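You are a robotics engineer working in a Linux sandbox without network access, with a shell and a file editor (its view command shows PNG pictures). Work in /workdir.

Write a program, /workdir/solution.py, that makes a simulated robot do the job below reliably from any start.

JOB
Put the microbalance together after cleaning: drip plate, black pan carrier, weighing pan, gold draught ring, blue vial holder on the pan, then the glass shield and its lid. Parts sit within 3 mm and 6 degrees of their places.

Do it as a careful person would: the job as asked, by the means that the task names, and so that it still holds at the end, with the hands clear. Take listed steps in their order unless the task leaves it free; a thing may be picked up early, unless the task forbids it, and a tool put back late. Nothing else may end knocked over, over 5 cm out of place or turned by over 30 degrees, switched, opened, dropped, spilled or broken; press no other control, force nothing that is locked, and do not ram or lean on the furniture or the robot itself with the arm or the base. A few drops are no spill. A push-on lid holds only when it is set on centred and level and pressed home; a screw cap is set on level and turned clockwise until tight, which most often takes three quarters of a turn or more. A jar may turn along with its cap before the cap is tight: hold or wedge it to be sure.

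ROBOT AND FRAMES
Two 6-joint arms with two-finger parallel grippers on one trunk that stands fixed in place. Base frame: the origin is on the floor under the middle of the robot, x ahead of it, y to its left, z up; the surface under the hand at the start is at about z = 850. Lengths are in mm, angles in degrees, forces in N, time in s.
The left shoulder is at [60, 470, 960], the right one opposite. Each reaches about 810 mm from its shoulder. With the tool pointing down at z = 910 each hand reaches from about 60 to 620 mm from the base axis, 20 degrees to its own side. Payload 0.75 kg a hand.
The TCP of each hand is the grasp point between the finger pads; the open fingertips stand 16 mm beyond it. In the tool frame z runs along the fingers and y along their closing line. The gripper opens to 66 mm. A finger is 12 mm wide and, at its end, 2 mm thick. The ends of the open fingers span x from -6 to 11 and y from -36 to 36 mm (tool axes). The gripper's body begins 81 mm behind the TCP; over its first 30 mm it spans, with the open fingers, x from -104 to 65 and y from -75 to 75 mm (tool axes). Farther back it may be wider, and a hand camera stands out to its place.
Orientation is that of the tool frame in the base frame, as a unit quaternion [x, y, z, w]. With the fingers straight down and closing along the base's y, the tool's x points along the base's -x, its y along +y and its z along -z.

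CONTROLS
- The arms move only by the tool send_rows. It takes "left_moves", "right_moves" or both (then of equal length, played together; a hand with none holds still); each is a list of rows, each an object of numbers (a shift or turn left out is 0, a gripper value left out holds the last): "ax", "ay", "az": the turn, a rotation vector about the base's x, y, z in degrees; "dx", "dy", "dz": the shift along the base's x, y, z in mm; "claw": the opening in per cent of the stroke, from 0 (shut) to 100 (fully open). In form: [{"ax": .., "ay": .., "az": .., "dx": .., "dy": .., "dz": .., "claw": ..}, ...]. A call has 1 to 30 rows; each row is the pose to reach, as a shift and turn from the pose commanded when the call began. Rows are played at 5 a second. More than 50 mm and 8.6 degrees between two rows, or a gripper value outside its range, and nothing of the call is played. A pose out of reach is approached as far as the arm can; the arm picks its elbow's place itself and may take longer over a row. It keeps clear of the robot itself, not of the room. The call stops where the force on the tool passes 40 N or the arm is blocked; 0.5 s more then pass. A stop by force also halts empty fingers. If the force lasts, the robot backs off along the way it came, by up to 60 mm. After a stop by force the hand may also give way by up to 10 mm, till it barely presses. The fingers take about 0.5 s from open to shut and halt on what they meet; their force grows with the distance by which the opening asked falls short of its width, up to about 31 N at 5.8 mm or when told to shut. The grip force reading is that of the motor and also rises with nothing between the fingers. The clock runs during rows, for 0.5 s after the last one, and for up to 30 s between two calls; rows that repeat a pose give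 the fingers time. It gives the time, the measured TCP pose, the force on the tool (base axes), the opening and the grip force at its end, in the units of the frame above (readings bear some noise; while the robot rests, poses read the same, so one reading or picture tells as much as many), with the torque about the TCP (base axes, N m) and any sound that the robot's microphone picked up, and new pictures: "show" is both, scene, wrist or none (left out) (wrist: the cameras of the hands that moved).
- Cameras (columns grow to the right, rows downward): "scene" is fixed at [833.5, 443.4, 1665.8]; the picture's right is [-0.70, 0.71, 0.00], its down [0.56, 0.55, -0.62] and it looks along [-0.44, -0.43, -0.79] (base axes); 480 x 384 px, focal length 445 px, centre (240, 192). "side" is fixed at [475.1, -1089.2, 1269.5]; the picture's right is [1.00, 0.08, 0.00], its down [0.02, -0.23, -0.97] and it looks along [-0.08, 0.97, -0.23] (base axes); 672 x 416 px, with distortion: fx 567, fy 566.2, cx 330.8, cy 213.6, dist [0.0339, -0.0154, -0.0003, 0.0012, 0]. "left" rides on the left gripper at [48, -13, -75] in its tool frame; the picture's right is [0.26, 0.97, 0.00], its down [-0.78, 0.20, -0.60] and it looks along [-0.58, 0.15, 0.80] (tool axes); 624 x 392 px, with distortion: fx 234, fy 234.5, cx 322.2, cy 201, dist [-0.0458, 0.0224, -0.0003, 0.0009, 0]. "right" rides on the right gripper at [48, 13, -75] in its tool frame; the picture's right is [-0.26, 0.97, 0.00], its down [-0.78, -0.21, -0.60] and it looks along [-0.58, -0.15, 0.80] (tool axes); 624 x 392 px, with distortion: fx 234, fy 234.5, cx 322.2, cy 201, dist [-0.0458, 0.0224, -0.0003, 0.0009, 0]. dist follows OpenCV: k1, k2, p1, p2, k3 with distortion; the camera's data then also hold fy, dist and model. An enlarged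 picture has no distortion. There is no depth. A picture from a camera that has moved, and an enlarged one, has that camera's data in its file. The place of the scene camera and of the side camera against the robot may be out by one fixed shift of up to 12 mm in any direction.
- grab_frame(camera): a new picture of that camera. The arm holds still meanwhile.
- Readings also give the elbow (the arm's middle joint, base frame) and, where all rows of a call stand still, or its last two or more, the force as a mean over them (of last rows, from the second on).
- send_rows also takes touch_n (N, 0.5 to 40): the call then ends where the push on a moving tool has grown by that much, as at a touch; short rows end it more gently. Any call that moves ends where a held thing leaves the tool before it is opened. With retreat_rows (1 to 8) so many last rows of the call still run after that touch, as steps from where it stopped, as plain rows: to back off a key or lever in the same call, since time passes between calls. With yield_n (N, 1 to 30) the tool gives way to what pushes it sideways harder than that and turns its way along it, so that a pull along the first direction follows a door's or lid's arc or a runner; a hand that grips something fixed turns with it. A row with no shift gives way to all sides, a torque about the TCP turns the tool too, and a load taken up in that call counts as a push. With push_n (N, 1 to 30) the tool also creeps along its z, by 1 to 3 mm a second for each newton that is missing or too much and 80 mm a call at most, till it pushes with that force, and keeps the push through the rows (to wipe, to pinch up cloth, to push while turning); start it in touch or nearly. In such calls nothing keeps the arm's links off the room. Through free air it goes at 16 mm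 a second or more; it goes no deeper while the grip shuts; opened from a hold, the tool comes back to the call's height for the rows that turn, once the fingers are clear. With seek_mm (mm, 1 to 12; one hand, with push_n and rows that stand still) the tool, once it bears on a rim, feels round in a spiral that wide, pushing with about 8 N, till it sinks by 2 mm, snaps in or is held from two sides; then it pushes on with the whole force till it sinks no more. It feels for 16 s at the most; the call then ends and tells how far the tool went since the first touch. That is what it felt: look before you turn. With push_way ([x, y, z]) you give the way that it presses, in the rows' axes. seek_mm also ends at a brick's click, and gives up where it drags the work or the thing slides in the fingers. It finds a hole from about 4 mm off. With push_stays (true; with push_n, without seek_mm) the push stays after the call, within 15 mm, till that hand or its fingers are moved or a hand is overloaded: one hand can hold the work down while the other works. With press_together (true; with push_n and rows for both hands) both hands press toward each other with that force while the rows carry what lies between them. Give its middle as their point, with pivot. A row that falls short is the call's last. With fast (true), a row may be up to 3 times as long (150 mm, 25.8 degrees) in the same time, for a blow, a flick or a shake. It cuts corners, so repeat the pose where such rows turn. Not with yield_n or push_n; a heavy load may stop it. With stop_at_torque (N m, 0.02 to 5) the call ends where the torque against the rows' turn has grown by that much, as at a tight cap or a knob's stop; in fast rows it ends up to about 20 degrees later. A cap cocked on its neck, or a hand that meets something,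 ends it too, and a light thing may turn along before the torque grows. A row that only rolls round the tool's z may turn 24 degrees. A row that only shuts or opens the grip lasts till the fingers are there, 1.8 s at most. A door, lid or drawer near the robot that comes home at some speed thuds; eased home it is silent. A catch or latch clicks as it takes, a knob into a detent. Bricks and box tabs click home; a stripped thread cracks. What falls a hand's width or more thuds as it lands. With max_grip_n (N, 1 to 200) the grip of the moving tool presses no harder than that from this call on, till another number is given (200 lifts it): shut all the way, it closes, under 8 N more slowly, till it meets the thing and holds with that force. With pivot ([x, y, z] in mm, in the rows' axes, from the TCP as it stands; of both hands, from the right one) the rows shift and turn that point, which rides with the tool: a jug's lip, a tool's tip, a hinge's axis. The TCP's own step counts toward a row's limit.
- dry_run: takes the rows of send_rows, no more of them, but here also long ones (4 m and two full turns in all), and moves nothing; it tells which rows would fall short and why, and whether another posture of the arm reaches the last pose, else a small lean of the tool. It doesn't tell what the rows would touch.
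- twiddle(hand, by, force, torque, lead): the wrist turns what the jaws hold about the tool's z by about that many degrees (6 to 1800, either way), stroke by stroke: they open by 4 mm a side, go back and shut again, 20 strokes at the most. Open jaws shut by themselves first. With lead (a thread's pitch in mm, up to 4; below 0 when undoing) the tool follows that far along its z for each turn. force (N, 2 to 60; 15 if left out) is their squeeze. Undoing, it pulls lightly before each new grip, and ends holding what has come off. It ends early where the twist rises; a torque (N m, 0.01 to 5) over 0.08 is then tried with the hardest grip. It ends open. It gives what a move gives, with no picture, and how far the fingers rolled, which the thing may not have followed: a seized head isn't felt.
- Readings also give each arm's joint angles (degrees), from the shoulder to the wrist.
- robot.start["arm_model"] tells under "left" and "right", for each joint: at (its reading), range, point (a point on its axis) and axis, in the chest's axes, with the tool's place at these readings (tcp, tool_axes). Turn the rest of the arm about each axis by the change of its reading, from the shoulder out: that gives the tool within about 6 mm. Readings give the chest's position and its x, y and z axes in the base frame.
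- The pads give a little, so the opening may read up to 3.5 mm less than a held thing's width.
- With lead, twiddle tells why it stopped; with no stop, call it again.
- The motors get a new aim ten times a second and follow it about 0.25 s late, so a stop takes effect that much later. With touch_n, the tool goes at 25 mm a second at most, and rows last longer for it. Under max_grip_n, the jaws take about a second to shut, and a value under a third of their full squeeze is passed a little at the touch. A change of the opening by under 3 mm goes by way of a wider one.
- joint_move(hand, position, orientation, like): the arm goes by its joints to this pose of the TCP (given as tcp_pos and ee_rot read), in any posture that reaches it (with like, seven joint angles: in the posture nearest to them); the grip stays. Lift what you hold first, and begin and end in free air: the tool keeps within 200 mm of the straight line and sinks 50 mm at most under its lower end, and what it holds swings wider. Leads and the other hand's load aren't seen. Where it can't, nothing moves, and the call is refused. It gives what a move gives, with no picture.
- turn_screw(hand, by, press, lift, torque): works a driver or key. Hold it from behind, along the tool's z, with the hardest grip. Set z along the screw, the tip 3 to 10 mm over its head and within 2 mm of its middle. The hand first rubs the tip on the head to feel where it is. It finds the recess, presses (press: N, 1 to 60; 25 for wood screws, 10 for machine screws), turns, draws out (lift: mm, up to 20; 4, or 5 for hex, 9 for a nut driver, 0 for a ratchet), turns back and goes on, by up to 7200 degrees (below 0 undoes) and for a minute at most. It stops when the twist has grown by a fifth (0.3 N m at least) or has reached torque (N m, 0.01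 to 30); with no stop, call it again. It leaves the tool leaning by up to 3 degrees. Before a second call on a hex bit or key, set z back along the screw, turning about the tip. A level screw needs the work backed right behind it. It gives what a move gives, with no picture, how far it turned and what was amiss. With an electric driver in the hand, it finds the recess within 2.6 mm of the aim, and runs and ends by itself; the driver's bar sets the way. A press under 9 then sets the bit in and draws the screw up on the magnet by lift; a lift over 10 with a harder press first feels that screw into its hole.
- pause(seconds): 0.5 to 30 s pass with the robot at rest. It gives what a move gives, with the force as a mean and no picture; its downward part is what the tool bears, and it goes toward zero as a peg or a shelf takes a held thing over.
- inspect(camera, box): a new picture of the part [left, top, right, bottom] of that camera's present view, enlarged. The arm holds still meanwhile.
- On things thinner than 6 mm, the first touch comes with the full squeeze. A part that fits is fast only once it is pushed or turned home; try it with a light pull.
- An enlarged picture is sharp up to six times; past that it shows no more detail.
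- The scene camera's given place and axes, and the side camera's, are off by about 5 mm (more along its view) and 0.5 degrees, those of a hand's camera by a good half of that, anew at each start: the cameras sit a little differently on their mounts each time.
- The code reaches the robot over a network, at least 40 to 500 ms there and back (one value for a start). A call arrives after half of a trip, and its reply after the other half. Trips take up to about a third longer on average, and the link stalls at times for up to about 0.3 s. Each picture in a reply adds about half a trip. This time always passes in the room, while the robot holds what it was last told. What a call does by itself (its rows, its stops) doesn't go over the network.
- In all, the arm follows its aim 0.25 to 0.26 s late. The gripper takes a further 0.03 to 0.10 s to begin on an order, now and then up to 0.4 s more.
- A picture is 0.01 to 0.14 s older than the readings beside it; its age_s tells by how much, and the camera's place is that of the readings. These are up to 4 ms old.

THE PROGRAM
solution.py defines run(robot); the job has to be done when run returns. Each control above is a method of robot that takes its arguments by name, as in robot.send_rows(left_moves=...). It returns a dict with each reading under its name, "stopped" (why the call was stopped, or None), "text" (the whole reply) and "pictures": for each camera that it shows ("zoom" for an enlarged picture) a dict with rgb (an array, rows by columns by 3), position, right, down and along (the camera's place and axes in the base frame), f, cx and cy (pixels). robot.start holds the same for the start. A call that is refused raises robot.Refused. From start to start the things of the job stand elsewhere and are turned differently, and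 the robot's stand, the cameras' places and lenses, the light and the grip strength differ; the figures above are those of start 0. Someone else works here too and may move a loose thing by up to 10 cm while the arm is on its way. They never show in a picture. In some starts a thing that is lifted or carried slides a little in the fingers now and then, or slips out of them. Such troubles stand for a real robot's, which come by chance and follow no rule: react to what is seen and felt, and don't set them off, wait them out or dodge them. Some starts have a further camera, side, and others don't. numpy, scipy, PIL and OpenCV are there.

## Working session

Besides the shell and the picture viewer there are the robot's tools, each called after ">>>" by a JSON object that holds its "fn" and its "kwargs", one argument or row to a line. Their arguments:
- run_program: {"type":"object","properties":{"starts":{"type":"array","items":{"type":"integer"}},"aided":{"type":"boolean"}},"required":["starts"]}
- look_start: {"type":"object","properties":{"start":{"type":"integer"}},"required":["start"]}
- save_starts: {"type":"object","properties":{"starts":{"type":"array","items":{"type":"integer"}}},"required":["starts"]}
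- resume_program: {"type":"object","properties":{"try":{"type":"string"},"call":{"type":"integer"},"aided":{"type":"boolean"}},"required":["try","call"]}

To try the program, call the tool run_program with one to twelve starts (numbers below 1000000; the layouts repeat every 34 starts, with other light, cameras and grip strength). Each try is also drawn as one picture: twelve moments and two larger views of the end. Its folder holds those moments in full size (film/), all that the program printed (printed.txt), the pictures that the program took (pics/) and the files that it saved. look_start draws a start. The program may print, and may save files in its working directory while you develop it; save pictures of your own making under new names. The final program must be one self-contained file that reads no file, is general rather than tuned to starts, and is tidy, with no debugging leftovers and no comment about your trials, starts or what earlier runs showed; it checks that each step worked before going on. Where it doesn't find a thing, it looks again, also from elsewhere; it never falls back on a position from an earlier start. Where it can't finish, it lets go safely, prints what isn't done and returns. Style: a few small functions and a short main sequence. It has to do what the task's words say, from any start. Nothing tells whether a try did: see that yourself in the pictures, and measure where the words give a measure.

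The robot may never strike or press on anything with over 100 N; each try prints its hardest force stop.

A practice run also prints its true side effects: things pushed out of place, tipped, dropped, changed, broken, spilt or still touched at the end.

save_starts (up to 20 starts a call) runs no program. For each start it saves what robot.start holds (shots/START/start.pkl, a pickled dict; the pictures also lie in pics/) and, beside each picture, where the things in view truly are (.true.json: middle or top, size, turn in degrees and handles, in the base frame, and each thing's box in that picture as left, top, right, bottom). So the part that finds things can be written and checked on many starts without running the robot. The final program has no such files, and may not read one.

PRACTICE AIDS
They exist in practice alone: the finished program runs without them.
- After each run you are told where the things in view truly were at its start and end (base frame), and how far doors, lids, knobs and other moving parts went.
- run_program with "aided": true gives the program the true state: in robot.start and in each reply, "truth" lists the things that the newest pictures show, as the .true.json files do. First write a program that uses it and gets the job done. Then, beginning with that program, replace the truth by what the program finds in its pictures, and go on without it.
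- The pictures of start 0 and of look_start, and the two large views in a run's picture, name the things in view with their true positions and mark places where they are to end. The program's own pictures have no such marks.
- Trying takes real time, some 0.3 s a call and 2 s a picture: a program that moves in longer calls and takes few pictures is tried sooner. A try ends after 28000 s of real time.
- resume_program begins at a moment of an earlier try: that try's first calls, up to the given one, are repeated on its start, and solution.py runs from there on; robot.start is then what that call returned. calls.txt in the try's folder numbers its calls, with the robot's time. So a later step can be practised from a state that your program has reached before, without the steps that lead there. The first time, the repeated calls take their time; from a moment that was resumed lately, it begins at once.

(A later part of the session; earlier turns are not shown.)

```bash
cd /workdir && sed -n 830,1260p solution.py
```

```text
        """Finds how the held part lies in the hand, and the hand's true pose over the place where it is to go."""
        part, solids, held = arm.load, self.solids(), apply(arm.load.local, arm.load.corners)
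        views, aims = self.close_ups(arm, np.vstack([apply(part.T, part.corners), place + circle(55, 0, 20)]), doubt)

        def in_hand(scale):
            axes = euler('Z', bearing(arm.tool.T[:3, 1]) - 90)
            turn = np.array([4 if part.shape.wall else 1, 5, 0])
            return free(part, scale * np.array([2.5, 0.5, 2.5]), scale * turn, apply(arm.tool.T, PAD), axes)

        def settle():
            fit(views, self.found, solids, [free(arm.tool, FINE, 0.7), in_hand(0.5), *aims], 12)
            slid = norm(apply(part.local, part.corners) - held, axis=1).mean()
            return self.credit(views[1:], part, also=views[:1]) - 0.004 * slid

        def refine(guess):
            slip, stray = guess
            if slip:
                part.local = twist([0, slip[0], 0], 0, PAD) @ part.local @ pose((0, 0, -slip[1]))
                fit(views[:1], [part], solids, [in_hand(1)], 45)
            if stray:
                fit(views[1:], [part], solids, [free(arm.tool, 2 * WILD)], stray)
            if doubt > FINE:
                fit(views, self.found, solids, [free(arm.tool, WILD, 2.5)], 72)
            return settle()

        def deepen(shift):
            """One fixed camera can hardly tell how far off the part is; the hand's view of the other things can."""
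            arm.tool.put(pose(shift * unit(part.place - self.cameras[0].place)) @ arm.tool.T)
            return (settle() + match(views[:1], self.found, solids)) / 2 - 0.001 * abs(shift)

        # A guess: how the part has tipped and slid in the fingers, and by how many pixels the hand may have strayed.
        slips = [(slip, 0) for slip in itertools.product((0, 15, -15), (0, 7, 14))]
        guesses = [(None, 0), *slips] if doubt == FINE else slips + [((0, 0), stray) for stray in (120, 150, 180)]
        seen = best_of([arm.tool, part, *self.cameras], guesses, refine, SURE, 0.53)
        if seen and match(views[:1], self.found, solids) < match(views[:1], [part], solids) - 0.12:
            best_of([arm.tool, part, *self.cameras], sorted(range(-21, 22, 3), key=abs), deepen, 0, 1)
        if not seen:
            raise Trouble('the %s cannot be made out in the hand' % part.name)

    def check_home(self, arm, part):
        """Measures how a part that was let go on the balance sits there."""
        views, aims = self.close_ups(arm, np.vstack([apply(part.T, part.corners), part.place + circle(55, 0, 20)]), 3)

        def refine(guess):
            place, spread = guess
            part.put(pose(place))
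            freedoms = [free(arm.tool, FINE, 0.7), free(part, spread, (spread, spread, 0)), *aims]
            fit(views, self.found, self.solids(), freedoms, 9 * spread)
            return self.credit(views[1:], part, also=views[:1])

        guesses = itertools.product((part.place, self.seat(part)), (2, 5, 5))
        part.home = best_of([arm.tool, part, *self.cameras], guesses, refine, SURE, 0.5) and self.seated(part)
        if not part.home:
            raise Trouble('the %s does not sit right' % part.name)


# ---------------------------------------------------------------- choosing grips and ways

TILTS = (10, 20, 30, 35, 40, 45, 50, 55, 60, 70, 90, 130, 135)
CLEAR, WELL_CLEAR = 15, 26  # the room that a hand needs when it has just been sighted, and on its way
Move = namedtuple('Move', 'cost arm grip start end')
NO_MOVE = Move(np.inf, None, None, None, None)


def grips(part, slant):
    """Poses of the tool in the frame of a part that leans that far. The more it tilts, the less deep it grips."""
    shape = part.shape
    tilts = [tilt for tilt in TILTS if slant - 60 <= tilt <= max(60, 0 if shape.wall else slant + 5)]
    for tilt, side, roll in itertools.product(tilts, (1, -1) if shape.wall else (0,), (0, 180)[:1 + (slant > 35)]):
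        axes, pad = euler('YZ', 180 - tilt, roll), shape.pad
        if side:
            pad = max(pad, part.height - 0.45 * (70 - tilt))
        if tilt > 90:
            pad = min(pad, part.height - 9)
        yield pose([0, side * shape.wall, pad] - axes @ PAD, axes)


def spun(T):
    """The poses that a part has as well when it has this one."""
    return [T @ pose(axes=euler('Z', spin)) for spin in range(0, 360, 15)]


def laid(part, place, slant):
    return [part.lying(place, slant, heading) for heading in range(0, 360, 15)]


def strain(q):
    """What a posture costs for being near the joints' limits, full stretch or a straight wrist."""
    _, shoulder, elbow, roll, pitch, spin = q
    spare = np.r_[elbow - 20, 150 - elbow, pitch - 15, WRIST_BEND - 2 - pitch,
                  100 - abs(roll), 160 - abs(spin), 78 - shoulder]
    return np.inf if spare.min() < 0 else (((18 - spare[:4]).clip(0) / 5) ** 2).sum()


def best_hold(bench, arm, part, grip, poses):
    """The cheapest of the part's poses to hold it in: the cost, and the pose of the tool."""
    def ease(T):
        heading = (bearing(T[:3, 1]) - bearing(T[:3, 3] - arm.shoulder) + 90) % 360 - 180
        lifted = raised(T, part.shape.hover - part.shape.seat + 10)
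        beyond = 8 * max(0, norm(arm.wrist(lifted)) + 4 - REACH) + 200 * (arm.joints(lifted)[4] > WRIST_BEND - 2)
        return strain(arm.joints(T)) + beyond + (heading / 35) ** 2 + ((160 - lean(T)) / 14) ** 2 + (12 * T[2, 1]) ** 2

    others, points = bench.resting(but=part) + [bench.room], arm.skin(part.shape.jaw)
    far = norm(points - PAD, axis=1)
    wanted, best = np.minimum(2 + 0.12 * far, CLEAR), (np.inf, None)
    for cost, T in sorted(((ease(T @ grip), T @ grip) for T in poses), key=lambda hold: hold[0]):
        if cost < min(best[0], 150):
            placed = apply(T, points)
            gap = np.minimum(gaps(placed, others), bench.room.distance(placed + 70 * UP))
            if norm((poses[0][:3, 3] - bench.balance.place)[:2]) < 40:
                gap[far < 25] = CLEAR
            cost += max(0, (wanted - gap).max()) ** 2 / 2 + 200 * (gap.min() < 0.5)
            best = min(best, (cost, T), key=lambda hold: hold[0])
    return best


def best_move(bench, part, start, ends):
    """The cheapest way for one hand to take the part from a pose to one of some others."""
    best = NO_MOVE
    starts = spun(pose(start[:3, 3], euler('ZY', bearing(start[:3, 2]), lean(start))))
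    for arm, grip in itertools.product(bench.arms, grips(part, lean(start))):
        cost, holds = 3 * sum(move.arm is arm and np.allclose(move.grip, grip) for move in part.failed) ** 2, []
        for poses in (starts, ends):
            if cost < best.cost:
                more, T = best_hold(bench, arm, part, grip, poses)
                cost, holds = cost + more, holds + [T]
        if cost < best.cost:
            best = Move(cost, arm, grip, *holds)
    return best


def free_spots(bench, part, count=5):
    """Places on the bench that both arms reach and where the part would stand clear of everything."""
    (x0, y0), (x1, y1) = WORKTOP + np.array([[20], [-20]]) + part.radius * np.array([[1], [-1]])
    spots = apply(bench.balance.T, box(np.arange(x0, x1, 10), np.arange(y0, y1, 10), [0]))
    room = np.min([gaps(spots + z * UP, bench.resting(but=part)) for z in (8, 40)], axis=0) - part.radius
    far = np.max([norm((spots - arm.shoulder)[:, :2], axis=1) for arm in bench.arms], axis=0)
    chosen = []
    for i in np.argsort(far - 4 * room.clip(0, 50)):
        if room[i] > 14 and all(norm(spots[i] - spot) > 45 for spot in chosen) and len(chosen) < count:
            chosen.append(spots[i])
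    return chosen


def next_move(bench, part):
    """Straight to the seat if one hand can do that well, else to a spot from where it can.

    A part that is askew or has fallen is stood on the bench first, or if no hand can do that, laid so that one can.
    """
    seat = spun(pose(bench.seat(part)))
    starts = [(0, part.T)] + [(40, part.reversed())] * (part.fallen and part.name in ALIKE_AT_BOTH_ENDS)
    best = NO_MOVE if part.fallen or part in bench.askew() else best_move(bench, part, part.T, seat)
    spots = free_spots(bench, part) if best.cost > 15 else []
    for slant, (cost, start), spot in itertools.product((0, *part.shape.slants[:part.fallen]), starts, spots):
        cost += 60 if slant else 15
        move = best_move(bench, part, start, laid(part, spot, slant)) if cost < best.cost else best
        if cost + move.cost < best.cost:
            then = best_move(bench, part, move.end @ inv(move.grip), spun(pose(spot)) if slant else seat)
            best = min(best, move._replace(cost=cost + move.cost + then.cost), key=lambda move: move.cost)
    if best.cost > 250:
        raise Trouble('no hand can get at the ' + part.name)
    return best


def clearance(bench, arm, poses):
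    points = arm.skin(arm.opening, arm.load)
    return gaps(np.vstack([apply(T, points) for T in poses]), bench.resting() + [bench.room]).min()


def backed_off(bench, arm, T, way=UP):
    """The nearest pose from T in that direction at which the hand and its load are well clear of everything."""
    poses = {far: arm.within_reach(pose(unit(way) * far) @ T) for far in range(0, 160, 5)}
    return poses[max(poses, key=lambda far: min(WELL_CLEAR, clearance(bench, arm, [poses[far]])) - far / 15)]


def route(bench, arm, goal, level, back):
    """A way up to a level, across (drawn in by `back` at the middle) and down; and the room that it leaves."""
    start = arm.tool.T
    first, last = (arm.within_reach(raised(T, max(0, level - T[2, 3]))) for T in (start, goal))
    a, b = arm.joints(first), arm.joints(last)
    middle = arm.true_pose((a + b) / 2)
    middle = arm.joints(pose((*(-back * unit(arm.wrist(middle)[:2])), 0)) @ middle)
    rise, fall = arm.line(start, first), arm.line(last, goal)
    across = [*np.linspace(a, middle, 16), *np.linspace(middle, b, 16)]
    room = [WELL_CLEAR, clearance(bench, arm, map(arm.true_pose, across))]
    for end, way in ((start, rise), (goal, fall)):
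        tight = max(0, CLEAR - clearance(bench, arm, [end]))
        room.append(clearance(bench, arm, map(arm.true_pose, way)) + tight + WELL_CLEAR - CLEAR)
    return [*rise, middle, b, *fall], min(room)


def travel(bench, arm, goal):
    """Moves the hand to the goal: an empty one high over all parts, a loaded one slowly and as low as is clear."""
    lowest = min(arm.tool.place[2], goal[2, 3]) if arm.load else BENCH_Z + 150
    ways = {(up, back): route(bench, arm, goal, lowest + up, back) for up in range(0, 240, 20) for back in (0, 70)}
    up, back = max(ways, key=lambda way: ways[way][1] - sum(way) / 30)
    path, room = ways[up, back]
    if room < 3:
        raise Trouble('there is no clear way for the %s hand' % arm.side)
    arm.drive(path, 16 if arm.load else 32)
    if norm(arm.miss(arm.true_pose(path[-1]), PAD)) > 18:
        raise Trouble('the %s hand is held up on its way' % arm.side)


def fly_over(bench, arm, place):
    """Brings the hand to where its camera looks down on a place and all round it."""
    poses = [pose((*place[:2], BENCH_Z), euler('ZY', bearing(place - arm.shoulder), 180 - tilt)) @ pose((0, 0, -200))
             for tilt in (45, 30, 15, 0)]
    T = min(poses, key=lambda T: strain(arm.joints(T)) + abs(lean(T) - 160) / 10)
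    travel(bench, arm, backed_off(bench, arm, T, -T[:3, 2]))


def park(bench, arm):
    """Draws the arm back to where it is out of the other's way and hides least from the fixed cameras."""
    outward = np.sign(arm.shoulder[1])
    worktop = box(np.arange(220, 640, 40), np.arange(-280, 520, 40), [BENCH_Z + 30])

    def hidden(q):
        arm.pose_links(q)
        return sum(np.any([solid.hides(worktop, camera.place) for solid in arm.links], axis=0).sum()
                   for camera in bench.cameras) + abs(q[0]) / 10

    q = min((np.array([outward * turn, -12, 100, 0, 92, 0]) for turn in (0, 30, 60, 90)), key=hidden)
    arm.pose_links(arm.q)
    if abs(q - arm.q).max() > 8:
        travel(bench, arm, arm.true_pose(q))


# ---------------------------------------------------------------- handling

ATTEMPTS, TROUBLES = 36, 15  # after so many of either, the hands are only cleared


def holds(arm, part):
    return max(0.4, part.shape.width - 3.5) < arm.opening < part.shape.width + 2.5


def level_at(arm, place):
    """The pose of the tool that holds its load level at a place, turned as it is now."""
    part = arm.load
    T = twist(unit(np.cross(part.T[:3, 2], UP)) * lean(part.T), 0, part.place) @ arm.tool.T
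    return pose(place - part.place) @ T


def rise(bench, arm, way=UP):
    arm.drive(arm.line(arm.tool.T, backed_off(bench, arm, arm.tool.T, way)), step=8)


def close_on(arm, part):
    """Shuts the jaws, which square the part up between them."""
    arm.jaws(0)
    if not holds(arm, part):
        arm.jaws(part.shape.jaw)
        raise Trouble('the hand missed the ' + part.name)
    arm.load, arm.taken_at, part.handled = part, (arm.read.T, arm.tool.T), True
    part.attach(arm.tool)
    axis, pad = part.local[:3, 2], apply(inv(part.local), PAD)
    part.local = twist(np.cross([0, 1, 0], axis) * np.degrees(axis[1]), 0, PAD) @ part.local
    aside = apply(part.local, (0, 0, pad[2]))[1]
    part.local = pose((0, np.sign(aside) * part.shape.wall - aside, 0)) @ part.local


def let_go(arm):
    part, arm.load = arm.load, None
    part.attach(None)
    arm.jaws(min(part.shape.jaw, part.shape.width + 8))


def pick(bench, part, move):
    """Comes down on the part along its axis, or on a fallen one along the fingers, grips it and lifts it clear."""
    def above(far):
        return pose(up * far) @ part.T @ move.grip

    arm, shape = move.arm, part.shape
    part.put(move.start @ inv(move.grip))
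    up = -move.start[:3, 2] if part.fallen else part.T[:3, 2]
    over = np.argmax(part.distance([apply(above(far), PAD) for far in range(99)]) > 10.5)
    arm.jaws(shape.jaw)
    if not arm.sighted:
        fly_over(bench, arm, part.place)
        bench.sight_hand(arm)
    travel(bench, arm, backed_off(bench, arm, above(over), UP - move.start[:3, 2]))
    bench.sight_part(arm, part, ROUGH)
    arm.shift(above(over + 4), PAD)
    bench.sight_part(arm, part, FINE)
    arm.home_in(above(over), PAD, min(1.5, (shape.jaw - shape.width) / 3))
    arm.lower(above(0), PAD, 9, up)
    if norm(arm.miss(above(0), PAD)) > 4:
        arm.shift(above(over), PAD)
        raise Trouble('the fingers do not get round the ' + part.name)
    close_on(arm, part)
    rise(bench, arm)
    if not holds(arm, part):
        raise Trouble('the %s slipped out' % part.name)


def put(bench, part, move):
    """Carries the part over its place, levels it and lowers it under the cameras' eyes, and lets go when it is down."""
    arm, shape, place = move.arm, part.shape, (move.end @ inv(move.grip))[:3, 3]
    on_seat = place[2] > BENCH_Z + 20
    hover, entry = (shape.hover - shape.seat, shape.entry - shape.seat) if on_seat else (18, 2)
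    travel(bench, arm, backed_off(bench, arm, raised(move.end, hover + 10)))
    bench.sight_load(arm, place, ROUGH)
    arm.home_in(level_at(arm, place + UP * hover), part.local[:3, 3], 1.5)
    arm.lower(level_at(arm, place + UP * (entry + 7)), part.local[:3, 3], stride=12)
    for _ in range(4):
        bench.sight_load(arm, place, FINE)
        arm.home_in(level_at(arm, place + UP * (entry + 4)), part.local[:3, 3], 0.7 if on_seat else 3)
        arm.lower(level_at(arm, place), part.local[:3, 3], stride=5)
        bench.sight_load(arm, place, FINE)
        if part.place[2] < place[2] + (2 if on_seat else 12):
            break
        arm.shift(raised(arm.tool.T, place[2] + entry + 7 - part.place[2]), PAD, give=2, step=4)
    else:
        raise Trouble('the %s does not go home' % part.name)
    let_go(arm)
    part.put(pose(np.r_[part.place[:2], place[2]]))
    rise(bench, arm)
    if on_seat:
        bench.check_home(arm, part)


def lay_down(bench, arm, goal):
    """Puts the held part down by feel. It may roll or tip then, so it has to be found anew."""
    part = arm.load
    travel(bench, arm, backed_off(bench, arm, goal))
    arm.lower(raised(goal, -6), PAD, stride=8)
    let_go(arm)
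    rise(bench, arm, -goal[:3, 2])
    bench.found.remove(part)


def clear_hands(bench):
    """Draws the hands back. A part that is still held is first put down where it was taken from."""
    for arm in bench.arms:
        if arm.load and arm.opening > 0.4:
            arm.tool.put(offset(arm.read.T, *arm.taken_at))
            lay_down(bench, arm, arm.taken_at[1])
        elif arm.load:
            bench.found.remove(arm.load)
            let_go(arm)
        park(bench, arm)


def search_by_hand(bench, part):
    """Looks for a part through the hands' cameras, from over one stretch of the worktop after another."""
    places = apply(bench.balance.T, box([-40, -190], [-380, -190, 0, 200, 410], [0]))
    for place in sorted(places, key=lambda place: norm(place - part.place)):
        arm = min(bench.arms, key=lambda arm: norm(place - arm.shoulder))
        arm.jaws(STROKE)
        fly_over(bench, arm, place)
        area = ((place - bench.balance.place)[:2] + [[-160], [160]]).clip(*WORKTOP)
        bench.find_part([bench.sight_hand(arm)], part, area)
        park(bench, arm)
        if part in bench.found:
            return
    raise Trouble('the %s is not to be found' % part.name)


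def survey(bench):
    if bench.balance not in bench.found:
        bench.find_balance([camera.look() for camera in bench.cameras])
    bench.update(bench.overview())


def bring(bench, part):
    """Takes the part to its seat, or to a spot from where the next move can."""
    if part not in bench.found:
        search_by_hand(bench, part)
    if part.home:
        return
    move = next_move(bench, part)
    part.failed.append(move)
    pick(bench, part, move)
    if lean(move.end @ inv(move.grip)) > 45:
        lay_down(bench, move.arm, move.end)
    else:
        put(bench, part, move)
        part.failed.pop()


def run(robot):
    bench, troubles = Bench(robot), 0
    for attempt in range(ATTEMPTS + 3):
        try:
            clear_hands(bench)
            survey(bench)
            waiting = [part for part in bench.parts if not part.home]
            if not waiting or troubles >= TROUBLES or attempt >= ATTEMPTS:
                break
            bring(bench, (bench.askew() or waiting[:1])[-1])
        except (Trouble, robot.Refused) as trouble:
            print(trouble)
            troubles += 1
    missing = [part.name for part in bench.parts if not part.home]
    print('Not in place: ' + ', '.join(missing) if missing else 'The balance is put together.')
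```

```bash
cd /workdir && tail -c 200 src/4_arm.py | cat -A | tail -3; printf '\n\n' >> src/4_arm.py && python tools/build.py final && awk 'length>120' solution.py | wc -l && grep -n -i "DBG\|trace\|truth\|open(\|pickle" solution.py; python -m pyflakes solution.py 2>&1 | head; python - <<'E'
import ast,re
s=open('/workdir/solution.py').read()
t=ast.parse(s)
names=set()
for n in ast.walk(t):
    if isinstance(n,(ast.FunctionDef,ast.ClassDef)): names.add(n.name)
for n in t.body:
    if isinstance(n,ast.Assign):
        for x in ast.walk(n.targets[0]):
            if isinstance(x,ast.Name): names.add(x.id)
print([n for n in names if len(re.findall(r'\b'+n+r'\b',s))<2])
E
cp -r src src_v9; cp solution.py final_v9.py
```

```text
$
    def jaws(self, opening):$
        self.send([{'claw': float(np.clip(100 * opening / STROKE, 0, 100))}] * 3)$
1227 lines
0
python3.13: No module named pyflakes
[]
```

>>> {"fn": "run_program", "kwargs": {
  "starts": [296,297,298,299,300,301,302,303,304,305,306,307]
}}

```text
start 296: the program ran to its end; ended at 675 s after 382 calls; force stops 0; side effects: none; picture: runs/024_start296/film.png
truly, at the start (base frame, mm): drip plate middle [524.0, -27.0, 857.0], turned 146.0 degrees; pan carrier middle [262.0, 61.0, 862.0], turned -74.0 degrees; weighing pan middle [378.0, 282.0, 857.0], turned -168.0 degrees; draught ring middle [339.0, -86.0, 873.0], turned -39.0 degrees; vial holder middle [324.0, 110.0, 870.0], turned -74.0 degrees; glass shield middle [255.0, 337.0, 900.0], turned -145.0 degrees; shield lid middle [501.0, 369.0, 866.0], turned 62.0 degrees; microbalance middle [455.0, 140.0, 893.0], turned -90.0 degrees
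truly, at the end (base frame, mm): drip plate middle [483.0, 141.0, 909.0], turned 163.0 degrees; pan carrier middle [483.0, 140.0, 930.0], turned -57.0 degrees; weighing pan middle [484.0, 141.0, 944.0], turned -127.0 degrees; draught ring middle [483.0, 141.0, 928.0], turned -24.0 degrees; vial holder middle [483.0, 141.0, 965.0], turned -67.0 degrees; glass shield middle [484.0, 139.0, 952.0], turned -148.0 degrees; shield lid middle [483.0, 140.0, 1011.0], turned 30.0 degrees; microbalance middle [455.0, 140.0, 893.0], turned -90.0 degrees; vortex mixer key middle [659.0, -435.0, 876.0], slid to -0.0 (shut 0.0, open 2.0)
truly, parts that move: vortex mixer key slides from 0 (shut) to 2 (open) mm: -0 at the start, -0 to -0 on the way, -0 at the end; vortex cup slides from 0 (shut) to 3 (open) mm: -0 at the start, -0 to -0 on the way, -0 at the end; cell light button slides from 0 (shut) to 2 (open) mm: -0 at the start, -0 to -0 on the way, -0 at the end; tare key slides from 0 (shut) to 2 (open) mm: -0 at the start, -0 to -0 on the way, -0 at the end; scale power key slides from 0 (shut) to 2 (open) mm: -0 at the start, -0 to -0 on the way, -0 at the end
the weighing pan is not where it was
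stopped in row 10 (left hand): the held thing left the tool; the commanded pose is now the measured one
The balance is put together.

start 297: the program ran to its end; ended at 619 s after 366 calls; force stops 0; side effects: none; picture: runs/024_start297/film.png
truly, at the start (base frame, mm): drip plate middle [530.0, -147.0, 857.0], turned 49.0 degrees; pan carrier middle [363.0, 50.0, 862.0], turned 131.0 degrees; weighing pan middle [376.0, 154.0, 857.0], turned 82.0 degrees; draught ring middle [353.0, -124.0, 873.0], turned 119.0 degrees; vial holder middle [318.0, -29.0, 870.0], turned 140.0 degrees; glass shield middle [371.0, 270.0, 900.0], turned 50.0 degrees; shield lid middle [517.0, 302.0, 866.0], turned -94.0 degrees; microbalance middle [505.0, 40.0, 893.0], turned -90.0 degrees; cell light button middle [608.0, -160.0, 1140.0], slid to -0.0 (shut 0.0, open 2.0)
truly, at the end (base frame, mm): drip plate middle [533.0, 40.0, 909.0], turned 22.0 degrees; pan carrier middle [533.0, 40.0, 930.0], turned 161.0 degrees; weighing pan middle [533.0, 40.0, 944.0], turned 22.0 degrees; draught ring middle [533.0, 39.0, 928.0], turned 145.0 degrees; vial holder middle [533.0, 40.0, 965.0], turned 157.0 degrees; glass shield middle [534.0, 39.0, 952.0], turned 54.0 degrees; shield lid middle [534.0, 39.0, 1011.0], turned -152.0 degrees; top drawer middle [469.0, -425.0, 736.0], slid to 0.0 (shut 0.0, open 475.0); cell light button middle [608.0, -160.0, 1140.0], slid to -0.0 (shut 0.0, open 2.0)
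truly, parts that move: cell light button slides from 0 (shut) to 2 (open) mm: -0 at the start, -0 to -0 on the way, -0 at the end; top drawer slides from 0 (shut) to 475 (open) mm: 0 at the start, 0 to 0 on the way, 0 at the end; tare key slides from 0 (shut) to 2 (open) mm: -0 at the start, -0 to -0 on the way, -0 at the end; scale power key slides from 0 (shut) to 2 (open) mm: -0 at the start, -0 to -0 on the way, -0 at the end; second drawer slides from 0 (shut) to 475 (open) mm: 0 at the start, 0 to 0 on the way, 0 at the end
the fingers do not get round the draught ring
The balance is put together.

start 298: the program ran to its end; ended at 594 s after 366 calls; force stops 0; side effects: none; picture: runs/024_start298/film.png
truly, at the start (base frame, mm): drip plate middle [315.0, -164.0, 857.0], turned 89.0 degrees; pan carrier middle [352.0, 115.0, 862.0], turned 87.0 degrees; weighing pan middle [313.0, 24.0, 857.0], turned 51.0 degrees; draught ring middle [421.0, -122.0, 873.0], turned 57.0 degrees; vial holder middle [526.0, -97.0, 870.0], turned 145.0 degrees; glass shield middle [346.0, 262.0, 900.0], turned -75.0 degrees; shield lid middle [513.0, 241.0, 866.0], turned -169.0 degrees; microbalance middle [505.0, 40.0, 893.0], turned -90.0 degrees; cell light button middle [608.0, -160.0, 1140.0], slid to -0.0 (shut 0.0, open 2.0)
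truly, at the end (base frame, mm): drip plate middle [534.0, 40.0, 909.0], turned 122.0 degrees; pan carrier middle [533.0, 40.0, 930.0], turned 73.0 degrees; weighing pan middle [533.0, 40.0, 944.0], turned 49.0 degrees; draught ring middle [533.0, 40.0, 928.0], turned 86.0 degrees; vial holder middle [533.0, 39.0, 965.0], turned 117.0 degrees; glass shield middle [534.0, 40.0, 952.0], turned -98.0 degrees; shield lid middle [533.0, 40.0, 1011.0], turned -157.0 degrees; top drawer middle [469.0, -425.0, 736.0], slid to 0.0 (shut 0.0, open 475.0); cell light button middle [608.0, -160.0, 1140.0], slid to -0.0 (shut 0.0, open 2.0)
truly, parts that move: cell light button slides from 0 (shut) to 2 (open) mm: -0 at the start, -0 to -0 on the way, -0 at the end; top drawer slides from 0 (shut) to 475 (open) mm: 0 at the start, 0 to 0 on the way, 0 at the end; second drawer slides from 0 (shut) to 475 (open) mm: 0 at the start, 0 to 0 on the way, 0 at the end; tare key slides from 0 (shut) to 2 (open) mm: -0 at the start, -0 to -0 on the way, -0 at the end; scale power key slides from 0 (shut) to 2 (open) mm: -0 at the start, -0 to -0 on the way, -0 at the end
The balance is put together.

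start 299: the program ran to its end; ended at 722 s after 444 calls; force stops 0; side effects: none; picture: runs/024_start299/film.png
truly, at the start (base frame, mm): drip plate middle [503.0, -5.0, 857.0], turned 144.0 degrees; pan carrier middle [423.0, -139.0, 862.0], turned 60.0 degrees; weighing pan middle [291.0, -89.0, 857.0], turned 66.0 degrees; draught ring middle [279.0, 24.0, 873.0], turned -72.0 degrees; vial holder middle [399.0, 28.0, 870.0], turned 101.0 degrees; glass shield middle [309.0, 301.0, 900.0], turned -32.0 degrees; shield lid middle [475.0, 296.0, 866.0], turned -117.0 degrees; microbalance middle [455.0, 140.0, 893.0], turned -90.0 degrees; tube cap middle [715.0, -113.0, 967.0], turned -140.0 degrees
truly, at the end (base frame, mm): drip plate middle [483.0, 140.0, 909.0], turned -170.0 degrees; pan carrier middle [483.0, 140.0, 930.0], turned 99.0 degrees; weighing pan middle [483.0, 140.0, 944.0], turned 107.0 degrees; draught ring middle [483.0, 141.0, 928.0], turned -44.0 degrees; vial holder middle [483.0, 140.0, 965.0], turned 100.0 degrees; glass shield middle [483.0, 140.0, 952.0], turned -34.0 degrees; shield lid middle [483.0, 140.0, 1011.0], turned -135.0 degrees; microbalance middle [455.0, 140.0, 893.0], turned -90.0 degrees
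truly, parts that move: top drawer slides from 0 (shut) to 475 (open) mm: 0 at the start, 0 to 0 on the way, 0 at the end; cell light button slides from 0 (shut) to 2 (open) mm: -0 at the start, -0 to -0 on the way, -0 at the end; tare key slides from 0 (shut) to 2 (open) mm: -0 at the start, -0 to -0 on the way, -0 at the end; vortex mixer key slides from 0 (shut) to 2 (open) mm: -0 at the start, -0 to -0 on the way, -0 at the end; second drawer slides from 0 (shut) to 475 (open) mm: 0 at the start, 0 to 0 on the way, 0 at the end; scale power key slides from 0 (shut) to 2 (open) mm: -0 at the start, -0 to -0 on the way, -0 at the end
the fingers do not get round the drip plate
the fingers do not get round the pan carrier
the weighing pan is not where it was
The balance is put together.

start 300: the program ran to its end; ended at 492 s after 335 calls; force stops 0; side effects: none; picture: runs/024_start300/film.png
truly, at the start (base frame, mm): drip plate middle [477.0, 23.0, 857.0], turned -117.0 degrees; pan carrier middle [355.0, 37.0, 862.0], turned 19.0 degrees; weighing pan middle [330.0, 204.0, 857.0], turned -66.0 degrees; draught ring middle [316.0, 400.0, 873.0], turned 93.0 degrees; vial holder middle [336.0, 134.0, 870.0], turned 101.0 degrees; glass shield middle [435.0, 493.0, 900.0], turned 44.0 degrees; shield lid middle [540.0, 335.0, 866.0], turned -100.0 degrees; microbalance middle [505.0, 190.0, 893.0], turned -90.0 degrees; cell light button middle [608.0, -10.0, 1140.0], slid to -0.0 (shut 0.0, open 2.0)
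truly, at the end (base frame, mm): drip plate middle [533.0, 190.0, 909.0], turned -102.0 degrees; pan carrier middle [533.0, 190.0, 930.0], turned 49.0 degrees; weighing pan middle [533.0, 189.0, 944.0], turned -35.0 degrees; draught ring middle [533.0, 190.0, 928.0], turned 95.0 degrees; vial holder middle [533.0, 190.0, 965.0], turned 120.0 degrees; glass shield middle [534.0, 189.0, 952.0], turned -2.0 degrees; shield lid middle [533.0, 189.0, 1011.0], turned -113.0 degrees; microbalance middle [505.0, 190.0, 893.0], turned -90.0 degrees; top drawer middle [469.0, -275.0, 736.0], slid to 0.0 (shut 0.0, open 475.0)
truly, parts that move: cell light button slides from 0 (shut) to 2 (open) mm: -0 at the start, -0 to -0 on the way, -0 at the end; top drawer slides from 0 (shut) to 475 (open) mm: 0 at the start, 0 to 0 on the way, 0 at the end; second drawer slides from 0 (shut) to 475 (open) mm: 0 at the start, 0 to 0 on the way, 0 at the end; tare key slides from 0 (shut) to 2 (open) mm: -0 at the start, -0 to -0 on the way, -0 at the end; scale power key slides from 0 (shut) to 2 (open) mm: -0 at the start, -0 to -0 on the way, -0 at the end
The balance is put together.

start 301: the program ran to its end; ended at 618 s after 400 calls; force stops 0; side effects: none; picture: runs/024_start301/film.png
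truly, at the start (base frame, mm): drip plate middle [557.0, -113.0, 857.0], turned 88.0 degrees; pan carrier middle [378.0, -51.0, 862.0], turned -122.0 degrees; weighing pan middle [352.0, 148.0, 857.0], turned -168.0 degrees; draught ring middle [440.0, -183.0, 873.0], turned -117.0 degrees; vial holder middle [308.0, -93.0, 870.0], turned 147.0 degrees; glass shield middle [378.0, 263.0, 900.0], turned -106.0 degrees; shield lid middle [523.0, 256.0, 866.0], turned 81.0 degrees; microbalance middle [505.0, 90.0, 893.0], turned -90.0 degrees; cell light button middle [608.0, -110.0, 1140.0], slid to -0.0 (shut 0.0, open 2.0); vortex mixer key middle [709.0, -485.0, 876.0], slid to -0.0 (shut 0.0, open 2.0)
truly, at the end (base frame, mm): drip plate middle [533.0, 90.0, 909.0], turned 150.0 degrees; pan carrier middle [533.0, 90.0, 930.0], turned -106.0 degrees; weighing pan middle [533.0, 90.0, 944.0], turned 148.0 degrees; draught ring middle [533.0, 89.0, 928.0], turned -70.0 degrees; vial holder middle [534.0, 90.0, 965.0], turned 161.0 degrees; glass shield middle [534.0, 90.0, 952.0], turned -105.0 degrees; shield lid middle [533.0, 90.0, 1011.0], turned 80.0 degrees
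truly, parts that move: cell light button slides from 0 (shut) to 2 (open) mm: -0 at the start, -0 to -0 on the way, -0 at the end; vortex mixer key slides from 0 (shut) to 2 (open) mm: -0 at the start, -0 to -0 on the way, -0 at the end; top drawer slides from 0 (shut) to 475 (open) mm: 0 at the start, 0 to 0 on the way, 0 at the end; tare key slides from 0 (shut) to 2 (open) mm: -0 at the start, -0 to -0 on the way, -0 at the end; scale power key slides from 0 (shut) to 2 (open) mm: -0 at the start, -0 to -0 on the way, -0 at the end; vortex cup slides from 0 (shut) to 3 (open) mm: -0 at the start, -0 to -0 on the way, -0 at the end; second drawer slides from 0 (shut) to 475 (open) mm: 0 at the start, 0 to 0 on the way, 0 at the end
The balance is put together.

start 302: the program ran to its end; ended at 598 s after 353 calls; force stops 0; side effects: none; picture: runs/024_start302/film.png
truly, at the start (base frame, mm): drip plate middle [492.0, -208.0, 857.0], turned 128.0 degrees; pan carrier middle [345.0, -216.0, 862.0], turned -109.0 degrees; weighing pan middle [363.0, 103.0, 857.0], turned 113.0 degrees; draught ring middle [337.0, -22.0, 873.0], turned 9.0 degrees; vial holder middle [307.0, -111.0, 870.0], turned 133.0 degrees; glass shield middle [385.0, 250.0, 900.0], turned -9.0 degrees; shield lid middle [554.0, 152.0, 866.0], turned -127.0 degrees; microbalance middle [505.0, -10.0, 893.0], turned -90.0 degrees; cell light button middle [608.0, -210.0, 1140.0], slid to -0.0 (shut 0.0, open 2.0)
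truly, at the end (base frame, mm): drip plate middle [533.0, -10.0, 909.0], turned 116.0 degrees; pan carrier middle [533.0, -10.0, 930.0], turned -76.0 degrees; weighing pan middle [534.0, -10.0, 944.0], turned 82.0 degrees; draught ring middle [533.0, -10.0, 928.0], turned 25.0 degrees; vial holder middle [534.0, -9.0, 965.0], turned 154.0 degrees; glass shield middle [534.0, -10.0, 952.0], turned -59.0 degrees; shield lid middle [534.0, -11.0, 1011.0], turned -173.0 degrees
truly, parts that move: cell light button slides from 0 (shut) to 2 (open) mm: -0 at the start, -0 to -0 on the way, -0 at the end; top drawer slides from 0 (shut) to 475 (open) mm: 0 at the start, 0 to 0 on the way, 0 at the end; tare key slides from 0 (shut) to 2 (open) mm: -0 at the start, -0 to -0 on the way, -0 at the end; second drawer slides from 0 (shut) to 475 (open) mm: 0 at the start, 0 to 0 on the way, 0 at the end; scale power key slides from 0 (shut) to 2 (open) mm: -0 at the start, -0 to -0 on the way, -0 at the end
The balance is put together.

start 303: the program ran to its end; ended at 586 s after 356 calls; force stops 0; side effects: none; picture: runs/024_start303/film.png
truly, at the start (base frame, mm): drip plate middle [418.0, -99.0, 857.0], turned -144.0 degrees; pan carrier middle [255.0, 139.0, 862.0], turned 112.0 degrees; weighing pan middle [252.0, 47.0, 857.0], turned -91.0 degrees; draught ring middle [286.0, -45.0, 873.0], turned 24.0 degrees; vial holder middle [309.0, -137.0, 870.0], turned -55.0 degrees; glass shield middle [297.0, 352.0, 900.0], turned -168.0 degrees; shield lid middle [472.0, 273.0, 866.0], turned -118.0 degrees; microbalance middle [455.0, 90.0, 893.0], turned -90.0 degrees; cell light button middle [558.0, -110.0, 1140.0], slid to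 -0.0 (shut 0.0, open 2.0)
truly, at the end (base frame, mm): drip plate middle [484.0, 90.0, 909.0], turned -114.0 degrees; pan carrier middle [483.0, 90.0, 930.0], turned 128.0 degrees; weighing pan middle [483.0, 90.0, 944.0], turned -76.0 degrees; draught ring middle [483.0, 90.0, 928.0], turned 39.0 degrees; vial holder middle [484.0, 90.0, 965.0], turned -24.0 degrees; glass shield middle [483.0, 90.0, 952.0], turned 179.0 degrees; shield lid middle [483.0, 90.0, 1011.0], turned -118.0 degrees
truly, parts that move: cell light button slides from 0 (shut) to 2 (open) mm: -0 at the start, -0 to -0 on the way, -0 at the end; top drawer slides from 0 (shut) to 475 (open) mm: 0 at the start, 0 to 0 on the way, 0 at the end; second drawer slides from 0 (shut) to 475 (open) mm: 0 at the start, 0 to 0 on the way, 0 at the end; tare key slides from 0 (shut) to 2 (open) mm: -0 at the start, -0 to -0 on the way, -0 at the end; scale power key slides from 0 (shut) to 2 (open) mm: -0 at the start, -0 to -0 on the way, -0 at the end
the shield lid is not where it was
The balance is put together.

start 304: the program ran to its end; ended at 824 s after 403 calls; force stops 0; side effects: none; picture: runs/024_start304/film.png
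truly, at the start (base frame, mm): drip plate middle [524.0, -40.0, 857.0], turned 92.0 degrees; pan carrier middle [607.0, -147.0, 862.0], turned -43.0 degrees; weighing pan middle [324.0, 78.0, 857.0], turned 33.0 degrees; draught ring middle [374.0, -28.0, 873.0], turned 87.0 degrees; vial holder middle [335.0, 169.0, 870.0], turned 97.0 degrees; glass shield middle [361.0, 275.0, 900.0], turned 179.0 degrees; shield lid middle [492.0, 248.0, 866.0], turned 92.0 degrees; microbalance middle [505.0, 90.0, 893.0], turned -90.0 degrees; cell light button middle [608.0, -110.0, 1140.0], slid to -0.0 (shut 0.0, open 2.0)
truly, at the end (base frame, mm): drip plate middle [533.0, 89.0, 909.0], turned 137.0 degrees; pan carrier middle [533.0, 90.0, 930.0], turned 3.0 degrees; weighing pan middle [533.0, 89.0, 944.0], turned 48.0 degrees; draught ring middle [533.0, 89.0, 928.0], turned 102.0 degrees; vial holder middle [533.0, 89.0, 965.0], turned 67.0 degrees; glass shield middle [534.0, 89.0, 952.0], turned -178.0 degrees; shield lid middle [534.0, 89.0, 1011.0], turned 48.0 degrees; top drawer middle [469.0, -375.0, 736.0], slid to 0.0 (shut 0.0, open 475.0)
truly, parts that move: cell light button slides from 0 (shut) to 2 (open) mm: -0 at the start, -0 to -0 on the way, -0 at the end; top drawer slides from 0 (shut) to 475 (open) mm: 0 at the start, 0 to 0 on the way, 0 at the end; second drawer slides from 0 (shut) to 475 (open) mm: 0 at the start, 0 to 0 on the way, 0 at the end; tare key slides from 0 (shut) to 2 (open) mm: -0 at the start, -0 to -0 on the way, -0 at the end; scale power key slides from 0 (shut) to 2 (open) mm: -0 at the start, -0 to -0 on the way, -0 at the end
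The balance is put together.

start 305: the program ran to its end; ended at 585 s after 338 calls; force stops 0; side effects: none; picture: runs/024_start305/film.png
truly, at the start (base frame, mm): drip plate middle [490.0, -189.0, 857.0], turned -78.0 degrees; pan carrier middle [310.0, -73.0, 862.0], turned 4.0 degrees; weighing pan middle [286.0, -4.0, 857.0], turned 167.0 degrees; draught ring middle [401.0, -83.0, 873.0], turned -78.0 degrees; vial holder middle [367.0, -173.0, 870.0], turned 27.0 degrees; glass shield middle [351.0, 286.0, 900.0], turned -18.0 degrees; shield lid middle [508.0, 197.0, 866.0], turned -99.0 degrees; cell light button middle [558.0, -160.0, 1140.0], slid to -0.0 (shut 0.0, open 2.0); microbalance middle [455.0, 40.0, 893.0], turned -90.0 degrees; tube cap middle [715.0, -213.0, 967.0], turned -140.0 degrees; top drawer middle [419.0, -425.0, 736.0], slid to 0.0 (shut 0.0, open 475.0); tube cap middle [715.0, -276.0, 967.0], turned -118.0 degrees
truly, at the end (base frame, mm): drip plate middle [483.0, 39.0, 909.0], turned -32.0 degrees; pan carrier middle [483.0, 40.0, 930.0], turned 21.0 degrees; weighing pan middle [483.0, 39.0, 944.0], turned -176.0 degrees; draught ring middle [483.0, 40.0, 928.0], turned -49.0 degrees; vial holder middle [482.0, 39.0, 965.0], turned 41.0 degrees; glass shield middle [483.0, 39.0, 952.0], turned -36.0 degrees; shield lid middle [483.0, 39.0, 1011.0], turned -98.0 degrees; cell light button middle [558.0, -160.0, 1140.0], slid to -0.0 (shut 0.0, open 2.0); vortex mixer key middle [659.0, -535.0, 876.0], slid to -0.0 (shut 0.0, open 2.0)
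truly, parts that move: cell light button slides from 0 (shut) to 2 (open) mm: -0 at the start, -0 to -0 on the way, -0 at the end; top drawer slides from 0 (shut) to 475 (open) mm: 0 at the start, 0 to 0 on the way, 0 at the end; tare key slides from 0 (shut) to 2 (open) mm: -0 at the start, -0 to -0 on the way, -0 at the end; vortex mixer key slides from 0 (shut) to 2 (open) mm: -0 at the start, -0 to -0 on the way, -0 at the end; scale power key slides from 0 (shut) to 2 (open) mm: -0 at the start, -0 to -0 on the way, -0 at the end; second drawer slides from 0 (shut) to 475 (open) mm: 0 at the start, 0 to 0 on the way, 0 at the end
The balance is put together.

start 306: the program ran to its end; ended at 1479 s after 736 calls; force stops 0; side effects: none; picture: runs/024_start306/film.png
truly, at the start (base frame, mm): drip plate middle [595.0, -114.0, 857.0], turned -144.0 degrees; pan carrier middle [322.0, 300.0, 862.0], turned 116.0 degrees; weighing pan middle [360.0, -23.0, 857.0], turned 88.0 degrees; draught ring middle [404.0, -178.0, 873.0], turned 69.0 degrees; vial holder middle [356.0, 50.0, 870.0], turned 85.0 degrees; glass shield middle [431.0, 239.0, 900.0], turned 111.0 degrees; shield lid middle [583.0, 318.0, 866.0], turned -129.0 degrees; microbalance middle [555.0, 90.0, 893.0], turned -90.0 degrees; cell light button middle [658.0, -110.0, 1140.0], slid to -0.0 (shut 0.0, open 2.0)
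truly, at the end (base frame, mm): drip plate middle [583.0, 90.0, 909.0], turned -127.0 degrees; pan carrier middle [583.0, 90.0, 930.0], turned 100.0 degrees; weighing pan middle [583.0, 89.0, 944.0], turned 59.0 degrees; draught ring middle [583.0, 90.0, 928.0], turned 115.0 degrees; vial holder middle [584.0, 90.0, 965.0], turned 130.0 degrees; glass shield middle [583.0, 89.0, 952.0], turned 67.0 degrees; shield lid middle [583.0, 90.0, 1011.0], turned -112.0 degrees; top drawer middle [519.0, -375.0, 736.0], slid to 0.0 (shut 0.0, open 475.0)
truly, parts that move: cell light button slides from 0 (shut) to 2 (open) mm: -0 at the start, -0 to -0 on the way, -0 at the end; top drawer slides from 0 (shut) to 475 (open) mm: 0 at the start, 0 to 0 on the way, 0 at the end; second drawer slides from 0 (shut) to 475 (open) mm: 0 at the start, 0 to 0 on the way, 0 at the end; tare key slides from 0 (shut) to 2 (open) mm: -0 at the start, -0 to -0 on the way, -0 at the end; scale power key slides from 0 (shut) to 2 (open) mm: -0 at the start, -0 to -0 on the way, -0 at the end
stopped in row 8 (left hand): the held thing left the tool; the commanded pose is now the measured one
the weighing pan does not go home
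the weighing pan does not go home
The balance is put together.

start 307: the program ran to its end; ended at 744 s after 373 calls; force stops 0; side effects: none; picture: runs/024_start307/film.png
truly, at the start (base frame, mm): drip plate middle [435.0, -129.0, 857.0], turned 79.0 degrees; pan carrier middle [255.0, 350.0, 862.0], turned -29.0 degrees; weighing pan middle [376.0, -14.0, 857.0], turned -69.0 degrees; draught ring middle [481.0, 17.0, 873.0], turned 167.0 degrees; vial holder middle [296.0, 41.0, 870.0], turned -16.0 degrees; glass shield middle [287.0, 248.0, 900.0], turned 78.0 degrees; shield lid middle [509.0, 317.0, 866.0], turned 106.0 degrees; microbalance middle [455.0, 140.0, 893.0], turned -90.0 degrees; tube cap middle [715.0, -113.0, 967.0], turned -140.0 degrees
truly, at the end (base frame, mm): drip plate middle [483.0, 140.0, 909.0], turned 137.0 degrees; pan carrier middle [483.0, 140.0, 930.0], turned -57.0 degrees; weighing pan middle [483.0, 141.0, 944.0], turned -55.0 degrees; draught ring middle [483.0, 140.0, 928.0], turned 122.0 degrees; vial holder middle [483.0, 141.0, 965.0], turned -3.0 degrees; glass shield middle [483.0, 141.0, 952.0], turned 92.0 degrees; shield lid middle [482.0, 140.0, 1011.0], turned 69.0 degrees; vortex mixer key middle [659.0, -435.0, 876.0], slid to -0.0 (shut 0.0, open 2.0); microbalance middle [455.0, 140.0, 893.0], turned -90.0 degrees; vortex cup middle [730.0, -435.0, 955.0], slid to -0.0 (shut 0.0, open 3.0)
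truly, parts that move: top drawer slides from 0 (shut) to 475 (open) mm: 0 at the start, 0 to 0 on the way, 0 at the end; vortex cup slides from 0 (shut) to 3 (open) mm: -0 at the start, -0 to -0 on the way, -0 at the end; vortex mixer key slides from 0 (shut) to 2 (open) mm: -0 at the start, -0 to -0 on the way, -0 at the end; second drawer slides from 0 (shut) to 475 (open) mm: 0 at the start, 0 to 0 on the way, 0 at the end; tare key slides from 0 (shut) to 2 (open) mm: -0 at the start, -0 to -0 on the way, -0 at the end; scale power key slides from 0 (shut) to 2 (open) mm: -0 at the start, -0 to -0 on the way, -0 at the end
the pan carrier is not where it was
stopped in row 9 (left hand): the held thing left the tool; the commanded pose is now the measured one
The balance is put together.
```

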